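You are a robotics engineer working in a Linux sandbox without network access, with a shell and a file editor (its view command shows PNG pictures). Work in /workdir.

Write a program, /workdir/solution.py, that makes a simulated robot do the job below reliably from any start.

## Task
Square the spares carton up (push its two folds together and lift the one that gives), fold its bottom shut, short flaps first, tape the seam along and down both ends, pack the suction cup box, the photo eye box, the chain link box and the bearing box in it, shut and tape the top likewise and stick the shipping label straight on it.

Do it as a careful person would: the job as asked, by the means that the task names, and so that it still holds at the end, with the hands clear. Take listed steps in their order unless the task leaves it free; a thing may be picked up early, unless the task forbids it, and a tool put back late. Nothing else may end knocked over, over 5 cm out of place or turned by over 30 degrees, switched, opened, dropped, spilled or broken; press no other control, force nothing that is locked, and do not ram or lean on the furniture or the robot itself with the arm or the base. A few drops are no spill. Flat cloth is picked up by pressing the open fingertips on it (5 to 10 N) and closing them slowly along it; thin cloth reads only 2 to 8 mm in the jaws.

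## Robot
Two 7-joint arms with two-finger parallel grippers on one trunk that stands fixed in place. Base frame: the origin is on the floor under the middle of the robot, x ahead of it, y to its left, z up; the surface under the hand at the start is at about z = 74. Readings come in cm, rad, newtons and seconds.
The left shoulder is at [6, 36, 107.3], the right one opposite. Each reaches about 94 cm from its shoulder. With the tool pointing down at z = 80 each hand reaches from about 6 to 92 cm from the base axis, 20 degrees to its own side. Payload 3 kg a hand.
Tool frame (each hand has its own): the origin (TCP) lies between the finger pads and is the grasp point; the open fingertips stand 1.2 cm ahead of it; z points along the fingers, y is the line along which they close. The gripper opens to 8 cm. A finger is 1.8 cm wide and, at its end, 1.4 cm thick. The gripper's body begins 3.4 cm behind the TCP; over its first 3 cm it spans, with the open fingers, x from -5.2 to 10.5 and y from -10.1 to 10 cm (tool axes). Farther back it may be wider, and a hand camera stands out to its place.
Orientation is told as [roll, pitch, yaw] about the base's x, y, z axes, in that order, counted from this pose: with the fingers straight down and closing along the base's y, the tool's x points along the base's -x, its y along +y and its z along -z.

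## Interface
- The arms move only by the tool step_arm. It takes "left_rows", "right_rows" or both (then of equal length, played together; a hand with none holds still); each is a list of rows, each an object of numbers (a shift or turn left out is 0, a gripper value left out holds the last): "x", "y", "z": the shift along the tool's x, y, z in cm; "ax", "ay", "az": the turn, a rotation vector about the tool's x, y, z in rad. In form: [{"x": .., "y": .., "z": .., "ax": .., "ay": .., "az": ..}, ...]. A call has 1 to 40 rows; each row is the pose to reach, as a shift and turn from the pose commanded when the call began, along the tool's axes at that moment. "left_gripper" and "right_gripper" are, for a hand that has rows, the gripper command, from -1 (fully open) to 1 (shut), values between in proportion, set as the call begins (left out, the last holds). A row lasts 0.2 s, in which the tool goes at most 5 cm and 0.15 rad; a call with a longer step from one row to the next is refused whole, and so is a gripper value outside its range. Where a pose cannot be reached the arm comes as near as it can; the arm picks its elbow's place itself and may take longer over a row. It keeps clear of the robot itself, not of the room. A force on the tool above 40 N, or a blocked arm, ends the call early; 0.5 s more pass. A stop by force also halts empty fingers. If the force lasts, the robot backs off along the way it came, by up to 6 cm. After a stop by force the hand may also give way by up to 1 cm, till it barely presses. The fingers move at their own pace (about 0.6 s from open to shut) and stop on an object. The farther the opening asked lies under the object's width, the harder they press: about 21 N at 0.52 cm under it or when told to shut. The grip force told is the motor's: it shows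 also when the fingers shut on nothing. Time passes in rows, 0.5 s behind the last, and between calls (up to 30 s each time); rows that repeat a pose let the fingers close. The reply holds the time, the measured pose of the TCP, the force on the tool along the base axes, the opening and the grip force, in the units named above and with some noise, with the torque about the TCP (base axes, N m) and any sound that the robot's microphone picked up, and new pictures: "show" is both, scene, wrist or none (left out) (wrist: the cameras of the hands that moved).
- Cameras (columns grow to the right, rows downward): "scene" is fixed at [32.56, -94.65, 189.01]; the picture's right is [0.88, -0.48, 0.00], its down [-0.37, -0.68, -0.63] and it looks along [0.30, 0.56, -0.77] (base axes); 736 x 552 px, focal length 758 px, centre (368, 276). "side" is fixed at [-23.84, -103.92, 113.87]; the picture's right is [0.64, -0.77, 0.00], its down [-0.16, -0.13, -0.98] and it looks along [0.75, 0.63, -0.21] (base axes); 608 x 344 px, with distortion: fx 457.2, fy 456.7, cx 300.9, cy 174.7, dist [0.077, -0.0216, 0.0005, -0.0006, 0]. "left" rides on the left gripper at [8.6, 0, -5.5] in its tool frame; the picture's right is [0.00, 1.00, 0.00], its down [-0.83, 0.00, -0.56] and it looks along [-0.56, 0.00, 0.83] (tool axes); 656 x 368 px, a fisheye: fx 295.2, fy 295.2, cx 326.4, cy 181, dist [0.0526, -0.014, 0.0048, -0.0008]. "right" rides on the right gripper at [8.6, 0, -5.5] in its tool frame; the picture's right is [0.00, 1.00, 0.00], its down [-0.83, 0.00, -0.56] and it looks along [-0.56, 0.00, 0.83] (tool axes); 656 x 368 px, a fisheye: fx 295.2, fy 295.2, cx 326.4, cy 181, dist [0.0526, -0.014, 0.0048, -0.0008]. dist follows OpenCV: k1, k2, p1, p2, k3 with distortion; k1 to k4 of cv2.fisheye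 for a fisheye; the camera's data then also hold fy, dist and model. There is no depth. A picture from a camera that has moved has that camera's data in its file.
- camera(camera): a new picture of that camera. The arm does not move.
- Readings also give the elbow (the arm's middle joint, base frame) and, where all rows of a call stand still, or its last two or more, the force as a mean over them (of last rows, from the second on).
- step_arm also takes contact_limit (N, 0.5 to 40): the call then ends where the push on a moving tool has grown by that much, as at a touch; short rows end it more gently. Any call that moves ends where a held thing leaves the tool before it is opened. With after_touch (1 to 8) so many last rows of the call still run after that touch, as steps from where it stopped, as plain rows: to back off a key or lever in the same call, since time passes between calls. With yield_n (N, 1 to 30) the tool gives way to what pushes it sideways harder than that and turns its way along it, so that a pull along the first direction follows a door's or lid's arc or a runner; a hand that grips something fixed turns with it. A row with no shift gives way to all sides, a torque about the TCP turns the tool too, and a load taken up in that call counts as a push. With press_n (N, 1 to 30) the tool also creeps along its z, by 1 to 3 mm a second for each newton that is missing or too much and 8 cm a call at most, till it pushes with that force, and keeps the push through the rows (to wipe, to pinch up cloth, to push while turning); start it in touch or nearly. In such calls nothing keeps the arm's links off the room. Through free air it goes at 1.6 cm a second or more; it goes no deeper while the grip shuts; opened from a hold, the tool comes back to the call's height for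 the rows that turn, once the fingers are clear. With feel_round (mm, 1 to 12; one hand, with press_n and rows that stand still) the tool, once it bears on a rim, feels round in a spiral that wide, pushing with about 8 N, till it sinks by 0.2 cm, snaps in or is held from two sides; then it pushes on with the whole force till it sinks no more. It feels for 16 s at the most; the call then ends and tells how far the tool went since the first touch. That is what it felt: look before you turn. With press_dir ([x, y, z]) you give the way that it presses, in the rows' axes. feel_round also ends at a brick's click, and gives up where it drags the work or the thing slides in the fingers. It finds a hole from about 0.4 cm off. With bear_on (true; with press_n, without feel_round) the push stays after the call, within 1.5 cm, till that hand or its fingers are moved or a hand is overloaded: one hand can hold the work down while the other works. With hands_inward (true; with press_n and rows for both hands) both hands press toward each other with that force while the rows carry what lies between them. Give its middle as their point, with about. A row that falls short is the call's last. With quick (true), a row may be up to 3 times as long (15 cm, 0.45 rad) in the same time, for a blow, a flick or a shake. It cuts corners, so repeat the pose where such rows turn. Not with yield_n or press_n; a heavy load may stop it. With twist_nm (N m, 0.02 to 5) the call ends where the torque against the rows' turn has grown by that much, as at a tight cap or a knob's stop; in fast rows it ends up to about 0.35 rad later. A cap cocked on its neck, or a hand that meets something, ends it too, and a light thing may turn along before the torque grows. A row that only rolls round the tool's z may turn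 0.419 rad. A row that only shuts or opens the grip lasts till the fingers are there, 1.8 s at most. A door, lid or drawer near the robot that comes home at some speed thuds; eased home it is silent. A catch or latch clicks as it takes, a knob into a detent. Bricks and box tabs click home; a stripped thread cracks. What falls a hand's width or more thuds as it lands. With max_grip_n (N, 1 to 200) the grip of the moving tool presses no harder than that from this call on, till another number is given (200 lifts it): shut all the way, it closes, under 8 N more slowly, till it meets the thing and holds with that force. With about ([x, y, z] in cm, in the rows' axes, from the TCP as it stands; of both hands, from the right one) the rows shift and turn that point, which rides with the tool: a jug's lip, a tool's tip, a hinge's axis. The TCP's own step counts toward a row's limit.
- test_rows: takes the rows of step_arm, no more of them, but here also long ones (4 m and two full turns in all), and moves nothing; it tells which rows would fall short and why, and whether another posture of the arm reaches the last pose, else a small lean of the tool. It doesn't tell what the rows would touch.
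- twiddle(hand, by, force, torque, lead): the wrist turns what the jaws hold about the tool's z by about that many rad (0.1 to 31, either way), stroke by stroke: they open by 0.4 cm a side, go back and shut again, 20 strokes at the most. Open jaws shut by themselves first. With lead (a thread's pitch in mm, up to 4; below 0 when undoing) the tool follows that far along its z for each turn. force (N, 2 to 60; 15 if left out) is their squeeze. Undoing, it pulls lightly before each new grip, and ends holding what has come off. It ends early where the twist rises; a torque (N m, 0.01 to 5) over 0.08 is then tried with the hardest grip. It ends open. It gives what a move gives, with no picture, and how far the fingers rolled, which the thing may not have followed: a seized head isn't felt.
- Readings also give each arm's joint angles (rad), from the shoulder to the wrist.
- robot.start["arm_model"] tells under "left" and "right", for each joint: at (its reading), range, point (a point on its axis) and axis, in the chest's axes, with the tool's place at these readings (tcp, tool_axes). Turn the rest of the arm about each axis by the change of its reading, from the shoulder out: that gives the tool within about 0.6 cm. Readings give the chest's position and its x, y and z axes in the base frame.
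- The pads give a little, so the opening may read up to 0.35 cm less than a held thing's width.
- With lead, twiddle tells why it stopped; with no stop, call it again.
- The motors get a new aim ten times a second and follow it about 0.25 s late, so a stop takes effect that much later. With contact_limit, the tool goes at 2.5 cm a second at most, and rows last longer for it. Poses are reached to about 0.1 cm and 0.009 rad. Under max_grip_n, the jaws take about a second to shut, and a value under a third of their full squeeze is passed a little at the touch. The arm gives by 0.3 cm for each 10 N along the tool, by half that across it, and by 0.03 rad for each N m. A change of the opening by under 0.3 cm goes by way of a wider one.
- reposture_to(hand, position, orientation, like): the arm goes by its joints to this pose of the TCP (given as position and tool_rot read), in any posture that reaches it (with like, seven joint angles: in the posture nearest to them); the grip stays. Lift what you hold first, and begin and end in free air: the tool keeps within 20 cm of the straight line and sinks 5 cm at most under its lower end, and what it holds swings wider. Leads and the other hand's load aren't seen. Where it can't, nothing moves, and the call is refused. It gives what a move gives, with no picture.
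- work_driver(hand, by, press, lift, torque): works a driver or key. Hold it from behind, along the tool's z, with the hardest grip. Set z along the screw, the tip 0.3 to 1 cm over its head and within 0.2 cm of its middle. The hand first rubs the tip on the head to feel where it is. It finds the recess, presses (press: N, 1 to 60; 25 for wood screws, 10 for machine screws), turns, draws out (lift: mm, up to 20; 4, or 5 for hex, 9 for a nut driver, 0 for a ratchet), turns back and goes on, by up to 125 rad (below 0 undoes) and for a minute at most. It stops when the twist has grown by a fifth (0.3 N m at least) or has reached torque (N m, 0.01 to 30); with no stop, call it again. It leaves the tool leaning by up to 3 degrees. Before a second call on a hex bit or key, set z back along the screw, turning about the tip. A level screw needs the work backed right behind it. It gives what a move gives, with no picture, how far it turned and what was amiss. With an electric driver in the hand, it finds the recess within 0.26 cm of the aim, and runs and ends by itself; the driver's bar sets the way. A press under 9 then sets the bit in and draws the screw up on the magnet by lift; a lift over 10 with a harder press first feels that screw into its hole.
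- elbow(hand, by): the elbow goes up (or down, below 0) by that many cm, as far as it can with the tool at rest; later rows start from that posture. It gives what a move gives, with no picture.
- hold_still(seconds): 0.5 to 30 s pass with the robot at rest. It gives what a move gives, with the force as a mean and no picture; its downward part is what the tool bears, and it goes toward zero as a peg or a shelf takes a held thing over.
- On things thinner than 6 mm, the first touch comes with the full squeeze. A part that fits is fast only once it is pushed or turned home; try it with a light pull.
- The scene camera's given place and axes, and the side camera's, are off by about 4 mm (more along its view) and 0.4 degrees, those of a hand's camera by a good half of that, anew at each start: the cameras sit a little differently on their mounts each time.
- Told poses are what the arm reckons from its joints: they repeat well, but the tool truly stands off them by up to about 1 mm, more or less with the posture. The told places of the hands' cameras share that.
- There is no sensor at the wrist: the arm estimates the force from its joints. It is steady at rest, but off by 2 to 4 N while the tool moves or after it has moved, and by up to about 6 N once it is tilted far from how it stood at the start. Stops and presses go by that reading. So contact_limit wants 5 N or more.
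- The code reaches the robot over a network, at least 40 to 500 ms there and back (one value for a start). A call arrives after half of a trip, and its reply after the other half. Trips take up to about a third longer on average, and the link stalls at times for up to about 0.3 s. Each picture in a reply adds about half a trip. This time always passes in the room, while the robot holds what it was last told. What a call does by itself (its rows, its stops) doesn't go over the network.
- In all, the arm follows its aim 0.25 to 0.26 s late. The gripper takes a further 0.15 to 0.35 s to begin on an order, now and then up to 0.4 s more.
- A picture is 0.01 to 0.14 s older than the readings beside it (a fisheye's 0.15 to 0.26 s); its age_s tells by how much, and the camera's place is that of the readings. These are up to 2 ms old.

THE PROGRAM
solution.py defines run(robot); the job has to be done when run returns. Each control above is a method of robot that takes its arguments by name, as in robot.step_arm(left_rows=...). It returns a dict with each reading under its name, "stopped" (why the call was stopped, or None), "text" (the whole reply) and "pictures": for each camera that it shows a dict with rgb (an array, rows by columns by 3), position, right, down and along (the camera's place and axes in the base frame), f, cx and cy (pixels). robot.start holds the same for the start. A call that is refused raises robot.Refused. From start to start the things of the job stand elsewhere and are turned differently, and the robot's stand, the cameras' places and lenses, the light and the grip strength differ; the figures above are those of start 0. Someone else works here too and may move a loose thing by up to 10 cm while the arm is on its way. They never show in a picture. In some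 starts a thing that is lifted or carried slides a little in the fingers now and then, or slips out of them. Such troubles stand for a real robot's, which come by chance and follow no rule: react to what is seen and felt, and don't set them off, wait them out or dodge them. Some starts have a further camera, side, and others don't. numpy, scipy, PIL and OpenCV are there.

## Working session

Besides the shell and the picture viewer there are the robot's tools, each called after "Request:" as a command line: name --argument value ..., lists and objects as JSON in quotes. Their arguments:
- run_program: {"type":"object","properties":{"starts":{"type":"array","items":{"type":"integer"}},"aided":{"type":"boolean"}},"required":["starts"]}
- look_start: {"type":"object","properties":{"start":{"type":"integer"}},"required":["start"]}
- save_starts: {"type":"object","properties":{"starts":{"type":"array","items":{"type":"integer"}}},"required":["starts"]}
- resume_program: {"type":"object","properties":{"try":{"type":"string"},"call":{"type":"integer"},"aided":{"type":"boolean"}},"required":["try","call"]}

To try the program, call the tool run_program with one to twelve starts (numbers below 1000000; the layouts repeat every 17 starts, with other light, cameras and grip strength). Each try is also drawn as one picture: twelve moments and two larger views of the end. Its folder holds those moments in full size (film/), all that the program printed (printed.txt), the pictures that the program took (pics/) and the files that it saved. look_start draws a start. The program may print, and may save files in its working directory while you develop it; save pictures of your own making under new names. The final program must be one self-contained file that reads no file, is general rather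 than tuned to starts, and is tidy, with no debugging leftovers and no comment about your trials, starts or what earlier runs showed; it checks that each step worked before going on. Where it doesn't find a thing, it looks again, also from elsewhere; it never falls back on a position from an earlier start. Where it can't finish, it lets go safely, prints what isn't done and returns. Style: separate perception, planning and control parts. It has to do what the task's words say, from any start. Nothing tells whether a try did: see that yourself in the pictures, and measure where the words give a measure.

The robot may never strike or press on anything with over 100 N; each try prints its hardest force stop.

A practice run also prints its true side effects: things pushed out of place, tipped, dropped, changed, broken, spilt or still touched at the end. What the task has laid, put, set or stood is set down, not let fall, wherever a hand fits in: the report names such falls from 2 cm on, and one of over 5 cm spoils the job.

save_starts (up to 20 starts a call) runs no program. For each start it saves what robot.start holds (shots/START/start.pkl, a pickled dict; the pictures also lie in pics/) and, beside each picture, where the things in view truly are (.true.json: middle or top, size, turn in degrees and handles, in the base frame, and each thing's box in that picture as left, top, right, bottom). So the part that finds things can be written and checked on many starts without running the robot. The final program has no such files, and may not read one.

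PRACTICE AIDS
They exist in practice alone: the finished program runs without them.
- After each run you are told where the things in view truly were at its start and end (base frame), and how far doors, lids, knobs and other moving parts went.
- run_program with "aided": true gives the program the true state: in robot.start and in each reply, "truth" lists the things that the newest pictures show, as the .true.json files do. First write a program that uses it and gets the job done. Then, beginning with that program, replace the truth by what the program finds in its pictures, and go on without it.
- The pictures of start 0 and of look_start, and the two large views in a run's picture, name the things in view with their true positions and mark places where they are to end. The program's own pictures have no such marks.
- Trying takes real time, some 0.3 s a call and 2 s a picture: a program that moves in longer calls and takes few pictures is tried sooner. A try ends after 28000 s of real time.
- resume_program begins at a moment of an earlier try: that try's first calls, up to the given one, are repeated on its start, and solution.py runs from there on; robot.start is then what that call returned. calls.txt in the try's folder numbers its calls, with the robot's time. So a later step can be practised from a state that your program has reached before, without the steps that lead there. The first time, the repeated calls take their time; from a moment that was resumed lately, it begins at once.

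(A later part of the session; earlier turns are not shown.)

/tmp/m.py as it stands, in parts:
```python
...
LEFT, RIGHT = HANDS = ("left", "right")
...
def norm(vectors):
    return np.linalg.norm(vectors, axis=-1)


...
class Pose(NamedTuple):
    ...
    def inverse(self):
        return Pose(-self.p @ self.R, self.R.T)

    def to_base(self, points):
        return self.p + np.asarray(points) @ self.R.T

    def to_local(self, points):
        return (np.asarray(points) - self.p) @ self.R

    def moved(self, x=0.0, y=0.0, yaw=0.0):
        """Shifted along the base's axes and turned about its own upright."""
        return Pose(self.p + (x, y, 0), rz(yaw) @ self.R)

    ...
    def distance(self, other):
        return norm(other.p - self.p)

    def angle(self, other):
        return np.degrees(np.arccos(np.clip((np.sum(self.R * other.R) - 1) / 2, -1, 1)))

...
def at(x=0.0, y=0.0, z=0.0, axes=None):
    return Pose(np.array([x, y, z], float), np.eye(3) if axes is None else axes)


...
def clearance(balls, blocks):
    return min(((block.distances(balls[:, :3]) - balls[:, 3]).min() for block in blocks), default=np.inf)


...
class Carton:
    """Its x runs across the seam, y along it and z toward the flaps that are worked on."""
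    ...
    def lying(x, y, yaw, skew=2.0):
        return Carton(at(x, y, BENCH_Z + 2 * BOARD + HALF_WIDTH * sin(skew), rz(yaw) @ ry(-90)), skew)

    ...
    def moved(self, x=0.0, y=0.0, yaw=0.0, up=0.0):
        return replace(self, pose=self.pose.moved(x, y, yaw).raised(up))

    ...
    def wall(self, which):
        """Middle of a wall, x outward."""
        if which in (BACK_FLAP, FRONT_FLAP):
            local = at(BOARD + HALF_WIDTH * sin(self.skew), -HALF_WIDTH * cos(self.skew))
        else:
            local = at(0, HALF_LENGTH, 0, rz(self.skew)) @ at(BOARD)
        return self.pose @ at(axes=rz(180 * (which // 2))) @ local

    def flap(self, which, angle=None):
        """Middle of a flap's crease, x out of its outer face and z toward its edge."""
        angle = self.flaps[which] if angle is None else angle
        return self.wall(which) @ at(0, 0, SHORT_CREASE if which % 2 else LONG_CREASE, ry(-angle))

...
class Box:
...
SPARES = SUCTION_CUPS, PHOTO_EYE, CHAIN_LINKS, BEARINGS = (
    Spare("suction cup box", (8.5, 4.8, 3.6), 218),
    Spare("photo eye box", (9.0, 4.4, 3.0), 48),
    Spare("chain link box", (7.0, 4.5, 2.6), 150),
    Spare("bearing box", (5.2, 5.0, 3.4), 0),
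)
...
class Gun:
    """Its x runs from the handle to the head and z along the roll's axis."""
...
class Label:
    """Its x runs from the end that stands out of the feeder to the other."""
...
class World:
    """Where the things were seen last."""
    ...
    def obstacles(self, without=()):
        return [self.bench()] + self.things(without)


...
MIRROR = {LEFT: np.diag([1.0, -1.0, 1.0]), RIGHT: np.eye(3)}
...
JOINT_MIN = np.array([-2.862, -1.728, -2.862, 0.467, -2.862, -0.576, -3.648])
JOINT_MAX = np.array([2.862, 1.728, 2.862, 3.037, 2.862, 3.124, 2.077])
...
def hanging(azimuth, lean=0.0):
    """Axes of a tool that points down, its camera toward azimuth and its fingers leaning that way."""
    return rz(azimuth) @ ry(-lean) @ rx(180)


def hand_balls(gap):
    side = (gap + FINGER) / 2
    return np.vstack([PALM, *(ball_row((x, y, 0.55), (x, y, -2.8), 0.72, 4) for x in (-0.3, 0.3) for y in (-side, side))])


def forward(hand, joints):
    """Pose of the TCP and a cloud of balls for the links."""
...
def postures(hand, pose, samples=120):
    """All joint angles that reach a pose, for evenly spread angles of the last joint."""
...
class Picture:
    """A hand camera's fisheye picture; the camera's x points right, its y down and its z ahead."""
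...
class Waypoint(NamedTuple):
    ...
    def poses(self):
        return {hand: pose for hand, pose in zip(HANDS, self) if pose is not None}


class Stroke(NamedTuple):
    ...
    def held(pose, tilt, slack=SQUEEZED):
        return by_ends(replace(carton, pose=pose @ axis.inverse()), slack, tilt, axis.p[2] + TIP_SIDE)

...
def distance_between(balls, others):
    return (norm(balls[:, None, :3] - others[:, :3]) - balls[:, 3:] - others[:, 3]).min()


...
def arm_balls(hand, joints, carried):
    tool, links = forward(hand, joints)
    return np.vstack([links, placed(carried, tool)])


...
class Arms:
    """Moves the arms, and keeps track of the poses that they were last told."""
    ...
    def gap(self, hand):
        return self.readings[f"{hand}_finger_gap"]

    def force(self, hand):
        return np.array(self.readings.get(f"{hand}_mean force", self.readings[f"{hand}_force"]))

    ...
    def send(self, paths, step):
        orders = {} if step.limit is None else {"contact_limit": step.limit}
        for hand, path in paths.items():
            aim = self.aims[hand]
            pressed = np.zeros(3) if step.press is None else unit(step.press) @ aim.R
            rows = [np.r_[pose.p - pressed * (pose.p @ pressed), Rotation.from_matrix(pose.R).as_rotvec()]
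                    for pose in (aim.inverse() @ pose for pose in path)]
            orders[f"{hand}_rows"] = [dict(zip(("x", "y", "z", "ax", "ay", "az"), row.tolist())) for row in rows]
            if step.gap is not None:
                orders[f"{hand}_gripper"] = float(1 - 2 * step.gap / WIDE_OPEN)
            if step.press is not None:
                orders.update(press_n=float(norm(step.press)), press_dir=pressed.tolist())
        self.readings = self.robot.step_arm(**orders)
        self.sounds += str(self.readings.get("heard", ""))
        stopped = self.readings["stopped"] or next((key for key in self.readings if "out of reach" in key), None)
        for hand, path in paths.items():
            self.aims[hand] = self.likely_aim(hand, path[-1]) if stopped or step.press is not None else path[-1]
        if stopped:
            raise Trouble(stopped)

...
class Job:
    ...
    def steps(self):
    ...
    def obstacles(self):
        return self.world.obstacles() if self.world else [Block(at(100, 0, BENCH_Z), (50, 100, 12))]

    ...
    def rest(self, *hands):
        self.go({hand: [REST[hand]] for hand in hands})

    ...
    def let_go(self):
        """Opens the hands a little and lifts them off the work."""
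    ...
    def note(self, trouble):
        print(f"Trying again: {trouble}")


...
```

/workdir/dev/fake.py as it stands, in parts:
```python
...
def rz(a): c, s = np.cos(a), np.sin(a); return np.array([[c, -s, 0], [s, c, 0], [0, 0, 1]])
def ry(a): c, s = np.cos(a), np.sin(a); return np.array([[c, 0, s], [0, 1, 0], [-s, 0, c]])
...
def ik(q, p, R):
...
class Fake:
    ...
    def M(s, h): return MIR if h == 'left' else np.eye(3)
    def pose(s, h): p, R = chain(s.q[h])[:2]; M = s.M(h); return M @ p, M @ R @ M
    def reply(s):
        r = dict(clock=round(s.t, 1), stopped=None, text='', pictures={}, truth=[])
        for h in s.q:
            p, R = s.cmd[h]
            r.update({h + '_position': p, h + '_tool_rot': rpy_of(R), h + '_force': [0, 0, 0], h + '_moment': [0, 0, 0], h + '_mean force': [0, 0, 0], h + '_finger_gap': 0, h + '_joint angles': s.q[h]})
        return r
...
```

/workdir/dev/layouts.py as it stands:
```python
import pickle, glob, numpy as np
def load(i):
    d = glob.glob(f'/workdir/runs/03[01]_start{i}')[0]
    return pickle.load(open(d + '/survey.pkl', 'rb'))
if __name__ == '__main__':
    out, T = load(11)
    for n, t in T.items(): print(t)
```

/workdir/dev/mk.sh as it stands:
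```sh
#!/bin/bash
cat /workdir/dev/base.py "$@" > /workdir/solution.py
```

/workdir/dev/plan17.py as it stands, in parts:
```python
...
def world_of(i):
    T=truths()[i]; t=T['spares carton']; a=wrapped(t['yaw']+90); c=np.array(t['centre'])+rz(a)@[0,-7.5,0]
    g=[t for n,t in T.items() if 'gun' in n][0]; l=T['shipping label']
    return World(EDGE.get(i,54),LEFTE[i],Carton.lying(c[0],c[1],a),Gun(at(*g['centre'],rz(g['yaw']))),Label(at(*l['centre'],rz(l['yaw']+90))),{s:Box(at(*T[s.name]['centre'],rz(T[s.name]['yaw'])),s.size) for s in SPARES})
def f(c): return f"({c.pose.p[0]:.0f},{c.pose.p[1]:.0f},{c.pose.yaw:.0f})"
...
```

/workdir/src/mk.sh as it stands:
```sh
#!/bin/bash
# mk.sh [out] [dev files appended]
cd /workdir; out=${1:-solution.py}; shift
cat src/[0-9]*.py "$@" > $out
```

```bash
cd /workdir; df -h . /tmp | cat; free -g | head -2; ls runs/044_start11 runs/044_start11/pics | head -20; tail -3 runs/044_start11/calls.txt | cut -c1-200
cat > dev/log.py <<'E'


# ---------------------------------------------------------------- dev: logging, checkpoints
import pickle, time, os, sys, types, base64, zlib, traceback
def _register():
    m = types.ModuleType('sol'); m.__dict__.update(globals()); sys.modules['sol'] = m
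    for c in (Pose, Block, Carton, Box, Spare, Gun, Label, World, Layout, Picture, Grasp, Waypoint, Stroke): c.__module__ = 'sol'
_init = Picture.__init__
def _pinit(self, data, *a):
    _init(self, data, *a); self.truth = data.get('truth'); self.clock = data.get('clock')
Picture.__init__ = _pinit
def _get(self): return {**{k: v for k, v in self.__dict__.items() if k in ('hand', 'told', 'pose', 'focal', 'centre', 'bend', 'occluders', 'truth', 'clock')}, 'rgb': cv2.imencode('.png', self.rgb)[1].tobytes()}
def _set(self, d): self.__dict__.update(d); self.rgb = cv2.imdecode(np.frombuffer(d['rgb'], np.uint8), 1)
Picture.__getstate__, Picture.__setstate__ = _get, _set
def brief(x):
    if isinstance(x, Carton): return f"C({x.pose.p[0]:.1f},{x.pose.p[1]:.1f},{x.pose.yaw:.0f}){'L' if x.lies else ''} k{x.skew:.0f} f" + ','.join(f'{a:.0f}' for a in x.flaps)
    if isinstance(x, Pose): return f"({x.p[0]:.1f},{x.p[1]:.1f},{x.p[2]:.1f},{x.yaw:.0f})"
    if hasattr(x, 'pose'): return type(x).__name__[0] + brief(x.pose)
    if isinstance(x, World): return f"W {x.front:.1f} {x.left:.1f}"
    if isinstance(x, dict): return ''
    return str(x)[:60]
class Proxy:
    def __init__(s, r): s.r, s.start, s.Refused, s.clock, s.n, s.pics = r, r.start, r.Refused, 0, 0, 0
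    def __getattr__(s, name):
        def call(**kw):
            s.n += 1
            try: r = getattr(s.r, name)(**kw)
            except s.Refused as e: print(f'  [{s.clock:.0f}] REFUSED', name, kw.get('hand'), str(e)[:150]); raise
            s.clock = r.get('clock', s.clock)
            if name == 'camera':
                s.pics += 1
                for p in r['pictures'].values(): p['truth'] = r.get('truth'); p['clock'] = s.clock
            h = str(r.get('heard') or '').replace('rip', '').strip(', ')
            if h: print(f'  [{s.clock:.0f}] heard', h)
            return r
        return call
LOG = []; RESUME = None; STOP = 99; QUIET = ('track_carton',)
def logged(name):
    fn = globals()[name]
    def call(*a, **k):
        t = time.process_time(); out = fn(*a, **k); LOG.append((STEP, name, a, k, out))
        if name not in QUIET or out is None or out.pose.distance(a[1].pose) > .6: print(f'  [{ROBOT.clock:.0f}]', name, *(s.name[:2] for s in a if isinstance(s, Spare)), brief(out), *([f'{time.process_time() - t:.0f}s'] if time.process_time() - t > 5 else []))
        return out
    globals()[name] = call
def _note(self, t): print(f'  [{ROBOT.clock:.0f}] TROUBLE', str(t)[:140], '<', ' '.join(f'{f.name}:{f.lineno}' for f in traceback.extract_tb(t.__traceback__)[:4]), np.round(self.arms.pose(LEFT).p), np.round(self.arms.pose(RIGHT).p))
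Job.note = _note
_feel = Arms.feel
def _lfeel(self, *a):
    n = _feel(self, *a); print(f'  [{ROBOT.clock:.0f}] felt', n, self.force(RIGHT)); return n
Arms.feel = _lfeel
def run(robot):
    global ROBOT, STEP, JOB
    _register(); t0 = time.time()
    for n in list(globals()):
        if n.startswith(('find_', 'track_')) or n in ('calibrate', 'is_taped'): logged(n)
    ROBOT = robot = Proxy(robot); JOB = job = Job(robot); first = 0; marks = {}
    if RESUME: first, job.world, job.layout, job.arms.mountings = pickle.loads(zlib.decompress(base64.b64decode(RESUME)))
    try:
        for STEP, (name, step) in list(enumerate(job.steps()))[first:STOP]:
            if job.layout and STEP > 3: job.layout.room = job.layout.room[::5].astype(np.float32)
            marks[STEP] = (robot.clock, base64.b64encode(zlib.compress(pickle.dumps((STEP, job.world, job.layout, job.arms.mountings)))).decode())
            print(f'{STEP} {name} [{robot.clock:.0f}]'); step()
        if STOP == 99: job.rest(*HANDS)
        print('DONE', end=' ')
    except Trouble as t: job.note(t); print('FAILED', end=' '); job.let_go()
    except Exception: print(traceback.format_exc()[-900:])
    finally:
        print(f'clock {robot.clock:.0f} calls {robot.n} pics {robot.pics} real {time.time() - t0:.0f} cpu {time.process_time():.0f}')
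        if not os.environ.get('DRY'): pickle.dump(marks, open('marks.pkl', 'wb')); pickle.dump(LOG, open('log.pkl', 'wb'))
E
cat > dev/truth.py <<'E'


# ---------------------------------------------------------------- dev: truth
def truth_of(pictures): return {t['name']: t for p in pictures for t in p.truth or []}
def true_carton(pictures, like):
    T = truth_of(pictures); parts = {n[14:]: t for n, t in T.items() if n.startswith('spares carton')}
    if '' in parts: parts['front wall'] = parts['']
    walls = {n.split()[0]: t for n, t in parts.items() if n.endswith('wall')}; flaps = {tuple(n.split()[:2]): t for n, t in parts.items() if n.endswith('flap')}
    if len(walls) + len(flaps) < 3: return None
    skews = [180 - t['now'] if n == 'back' else t['now'] for n, t in walls.items() if 'now' in t]; skew = np.mean(skews) if skews else like.skew
    model = Carton(at(), skew); names = ['back', 'left', 'front', 'right']; A, B = [], []
    for n, t in walls.items(): A.append(model.wall(names.index(n)).p); B.append(t['centre'])
    for (n, e), t in flaps.items():
        k = (1, 1, 1 if e == 'bottom' else -1); f = model.flap(names.index(n), t['now'])
        A += [f.p * k, f.to_base((0, 0, 3.75)) * k]; B += [t['pivot'], t['centre']]
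    A, B = np.array(A), np.array(B); R = Rotation.align_vectors(B - B.mean(0), A - A.mean(0))[0].as_matrix(); pose = Pose(B.mean(0) - R @ A.mean(0), R); end = 'bottom'
    if R[2, 2] < -.5: pose = pose @ at(axes=ry(180)); names = ['front', 'left', 'back', 'right']; end = 'top'; skew = 180 - skew
    angles = tuple(flaps[n, end]['now'] if (n, end) in flaps else like.flaps[i] for i, n in enumerate(names))
    if abs(R[2, 2]) < .5: return replace(Carton.lying(*pose.p[:2], pose.yaw, skew), flaps=angles)
    return (Carton.on_flaps if end == 'bottom' else Carton.on_bottom)(*pose.p[:2], pose.yaw, skew=skew, flaps=angles)
def true_box(pictures, spare):
    t = truth_of(pictures).get(spare.name)
    if not t: return None
    if t['tilt'] > 20: print('   box tilted', t)
    return Box(at(*t['centre'], rz(t['yaw'])), spare.size)
def true_gun(pictures):
    for n, t in truth_of(pictures).items():
        if 'gun' in n: return Gun(at(*t['centre'], rz(t['yaw'])))
def true_label(pictures):
    t = truth_of(pictures).get('shipping label'); return t and Label(at(*t['centre'], rz(t['yaw'] + 90)))
def true_held_gun(pictures, tool, held):
    for n, t in truth_of(pictures).items():
        if 'gun' in n and 'handles' in t:
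            g = tool @ held.inverse(); c, h = g.to_local(t['centre']), g.to_local(t['handles'][0])
            a = np.degrees(np.arctan2(*(c - h)[1::-1]) - np.arctan2(1.75, 9.35)); return c.round(2), round(a, 1), h.round(2)
E
cat > dev/aid.py <<'E'


def calibrate(pictures): return {hand: at() for hand in HANDS}
def find_carton(pictures, guesses): return true_carton(pictures, guesses[0])
def track_carton(pictures, carton):
    c = true_carton(pictures, carton); return c and replace(carton, pose=c.pose)
def find_box(pictures, spare): return true_box(pictures, spare)
def find_gun(pictures): return true_gun(pictures)
def find_label(pictures): return true_label(pictures)
def find_packed(pictures, carton, spare):
    b = true_box(pictures, spare); b = b and Box(carton.pose.inverse() @ b.pose, b.size)
    return b if b and (np.abs(b.pose.p[:2]) < (7.5, 11)).all() else None
def find_held_gun(pictures, tool, held): print('   gun in hand', true_held_gun(pictures, tool, held)); return held
def is_taped(pictures, carton): return min(carton.flaps) > 80
def find_world(pictures):
    label = true_label(pictures); c = true_carton(pictures, Carton(at(), 2))
    KEYS = LAYOUT_KEYS; i = int(norm(np.array(KEYS) - np.r_[label.pose.p[:2], c.pose.p[:2]]).argmin())
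    return World({11: 58, 12: 58.5, 16: 58.5}.get(i, 54), [38, 44, 38, 33, 33, 38, 27, 27, 36, 48, 38, 48, 43, 33, 33, 27, 48][i], c, true_gun(pictures), label, {s: true_box(pictures, s) for s in SPARES})
E
python3 - <<'E' >> dev/aid.py
import sys; __name__='x'
exec(open('/workdir/dev/plan17.py').read())
print('LAYOUT_KEYS =',[np.r_[w.label.pose.p[:2],w.carton.pose.p[:2]].round().astype(int).tolist() for w in map(world_of,range(17))])
E
cat > dev/dry.py <<'E'
"""dry run of the whole job on an ideal world with a kinematic robot"""
import sys, os; os.environ['DRY']='1'; ARGS=sys.argv[1:]; __name__='x'
exec(open('/workdir/dev/plan17.py').read())
import fake
exec(open('/workdir/dev/log.py').read())
class R:
    class Refused(Exception): pass
    def __init__(s):
        s.q={LEFT:np.array([.18,.25,.1,1.75,-.03,1.15,.29]),RIGHT:np.array([-.03,-.06,.01,2.39,0,.81,-.02])}; s.t=0; s.gap={h:8. for h in HANDS}
        s.cmd={h:forward(h,s.q[h])[0] for h in HANDS}; s.start=s.reply()
    def reply(s):
        r=dict(clock=s.t,stopped=None)
        for h in HANDS: r.update({h+'_position':s.cmd[h].p,h+'_tool_rot':Rotation.from_matrix(s.cmd[h].R@hanging(180)).as_euler('xyz'),h+'_force':[0,0,0],h+'_finger_gap':s.gap[h],h+'_joint angles':s.q[h]})
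        return r
    def hold_still(s,seconds): s.t+=seconds; return s.reply()
    def camera(s,camera): return dict(pictures={camera:dict(rgb=np.zeros((2,2,3)),right=[1,0,0],down=[0,1,0],along=[0,0,1],position=[0,0,0],f=1,fy=1,cx=0,cy=0,dist=[0]*4)})
    def reposture_to(s,hand,position,orientation,like):
        s.cmd[hand]=Pose(np.array(position),Rotation.from_euler('xyz',orientation).as_matrix()@hanging(180)); s.q[hand]=np.array(like); s.t+=2; return s.reply()
    def elbow(s,hand,by):
        o=postures(hand,s.cmd[hand],300); s.q[hand]=o[norm(o-[-1.18,1.3,1.67,2.14,-1.87,.81,-2.51]).argmin()]; return s.reply()
    def step_arm(s,**kw):
        hs=[h for h in HANDS if h+'_rows' in kw]; c0=dict(s.cmd); m=[9,'']; err=0; dq=0; ap=99; cl=99; last=dict(c0)
        for h in hs:
            if h+'_gripper' in kw: s.gap[h]=max((1-kw[h+'_gripper'])*4,HOLDS[0] or 0)
        w=JOB.world
        for i in range(len(kw[hs[0]+'_rows'])):
            s.t+=.2
            for h in hs:
                r=kw[h+'_rows'][i]; P=c0[h]@at(r['x'],r['y'],r['z'],Rotation.from_rotvec([r['ax'],r['ay'],r['az']]).as_matrix()); M=MIRROR[h]
                assert P.distance(last[h])<5 and P.angle(last[h])<8.5; last[h]=P
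                q,e=fake.ik(s.q[h],M@P.p,M@P.R@M); dq=max(dq,np.abs(q-s.q[h]).max()); s.q[h]=q; s.cmd[h]=P; err=max(err,e*30)
                room=np.minimum(q-JOINT_MIN,JOINT_MAX-q)
                if room.min()<m[0]: m=[room.min(),f'{h[0]}q{room.argmin()+1}']
            if i%3==0 or i==len(kw[hs[0]+'_rows'])-1:
                B={h:arm_balls(h,s.q[h],hand_balls(s.gap[h])) for h in HANDS}; ap=min(ap,distance_between(*B.values()))
                if w: cl=min(cl,clearance(np.vstack([forward(h,s.q[h])[1] for h in HANDS]),w.obstacles(without=[w.carton] if STEP<5 else [])))
        if 'press_n' in kw:
            for h in hs: s.cmd[h]=GOAL[0].poses()[h]
        s.t+=.7
        if m[0]<.15 or err>.1 or dq>.5 or ap<.5 or cl<.5: print(f'    !! {ROUTINE[0]} m{m[0]:.2f}({m[1]}) err{err:.1f} dq{dq:.2f} apart{ap:.1f} links{cl:.1f}')
        return s.reply()
HOLDS=[None]; GOAL=[None]; ROUTINE=['']; NAMES={}
_stroke=stroke
def stroke(*a,**k):
    s=_stroke(*a,**k); f=sys._getframe(1); NAMES[id(s)]=f'{f.f_code.co_name}:{f.f_lineno}'; return s
_play=Arms.play
def play(self,step):
    HOLDS[0]=step.holds; GOAL[0]=step.waypoints[-1]; ROUTINE[0]=NAMES.get(id(step)); a=dict(self.aims); _play(self,step)
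    l=step.waypoints[-1].load
    if isinstance(l,Box): TRUE.boxes[[s for s in SPARES if sorted(s.size)==sorted(l.size)][0]]=l
    if ROUTINE[0].startswith('sliding') and step.press is not None:
        (h,p),=step.waypoints[-1].poses().items(); s=min(SPARES,key=lambda s:TRUE.boxes[s].pose.distance(a[h])); TRUE.boxes[s]=replace(TRUE.boxes[s],pose=TRUE.boxes[s].pose.moved(*(p.p-a[h].p)[:2]))
Arms.play=play
def feel(self,waypoints,*a): self.play(stroke(*waypoints[:9])); return 8
Arms.feel=feel
def calibrate(p): return {h:at() for h in HANDS}
def find_world(p): return replace(TRUE,boxes=dict(TRUE.boxes))
def find_carton(p,g): return g[0]
def track_carton(p,c): return c
def find_box(p,s): b=TRUE.boxes[s]; return Box(at(*b.pose.p[:2],74+b.size[2]/2,b.pose.R),b.size)
def find_gun(p): return TRUE.gun
def find_label(p): return TRUE.label
def find_held_gun(p,t,h): return h
def is_taped(p,c): return True
def find_packed(p,c,s): b=TRUE.boxes[s]; return Box(c.pose.inverse()@b.pose@at(z=-(1.2 if s in (SUCTION_CUPS,CHAIN_LINKS) else .2)),b.size)
def logged(n): pass
_print=print
def print(*a,**k):
    if not (isinstance(a[0],str) and a[0][0].isdigit() and a[0].endswith(']')): _print(*a,**k,flush=True)
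for i in map(int,ARGS):
    TRUE=world_of(i); print('== start',i); run(R())
E
timeout 560 python3 dev/dry.py 11
```

```text
Filesystem      Size  Used Avail Use% Mounted on
/dev/vda        252G  2.1G   80G   3% /
/dev/vda        252G  2.1G   80G   3% /
               total        used        free      shared  buff/cache   available
Mem:               3           0           3           0           0           3
runs/044_start11:
calls.txt
film
film.png
pics
printed.txt
solution.py

runs/044_start11/pics:
340_scene.json
340_scene.png
349_scene.json
349_scene.png
354_scene.json
354_scene.png
390_scene.json
390_scene.png
391_side.json
391_side.png
399_scene.json
340 717.3 s step_arm
341 719.7 s step_arm
342 719.8 s camera
== start 11
  [93] TROUBLE a box cannot be moved out of the way < run:62 clear_room:1553 [74. 28. 88.] [ 54. -56. 110.]
FAILED clock 100 calls 81 pics 11 real 4 cpu 5
```

```bash
cd /workdir; ls; wc -l src/* dev/*.py
```

```text
dev
pics
runs
shots
solution.py
src
start0
    22 src/0_head.py
   126 src/1_geometry.py
   154 src/2_things.py
   122 src/3_arm.py
    31 src/4_camera.py
   417 src/6_routines.py
   379 src/7_places.py
   128 src/8_control.py
   344 src/9_job.py
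     4 src/mk.sh
    19 dev/aid.py
   159 dev/base.py
    32 dev/coll.py
    71 dev/dry.py
    15 dev/e.py
    28 dev/e029.py
    25 dev/e035.py
    20 dev/e037.py
    16 dev/e038.py
    54 dev/e043.py
    41 dev/e044.py
     8 dev/end3.py
    61 dev/exp1.py
    74 dev/exp2.py
    58 dev/fake.py
    54 dev/fold.py
    40 dev/gun.py
    45 dev/ik.py
    56 dev/kin.py
     7 dev/layouts.py
    69 dev/log.py
    27 dev/mont.py
    13 dev/o17.py
    34 dev/plan17.py
    28 dev/s_tape.py
    17 dev/s_tape2.py
    32 dev/s_tape3.py
    15 dev/s_tape4.py
    29 dev/s_tape5.py
    14 dev/survey.py
    12 dev/t1.py
    17 dev/t2.py
    10 dev/t3.py
    15 dev/t4.py
    14 dev/t5.py
    16 dev/t6.py
    35 dev/truth.py
  3007 total
```

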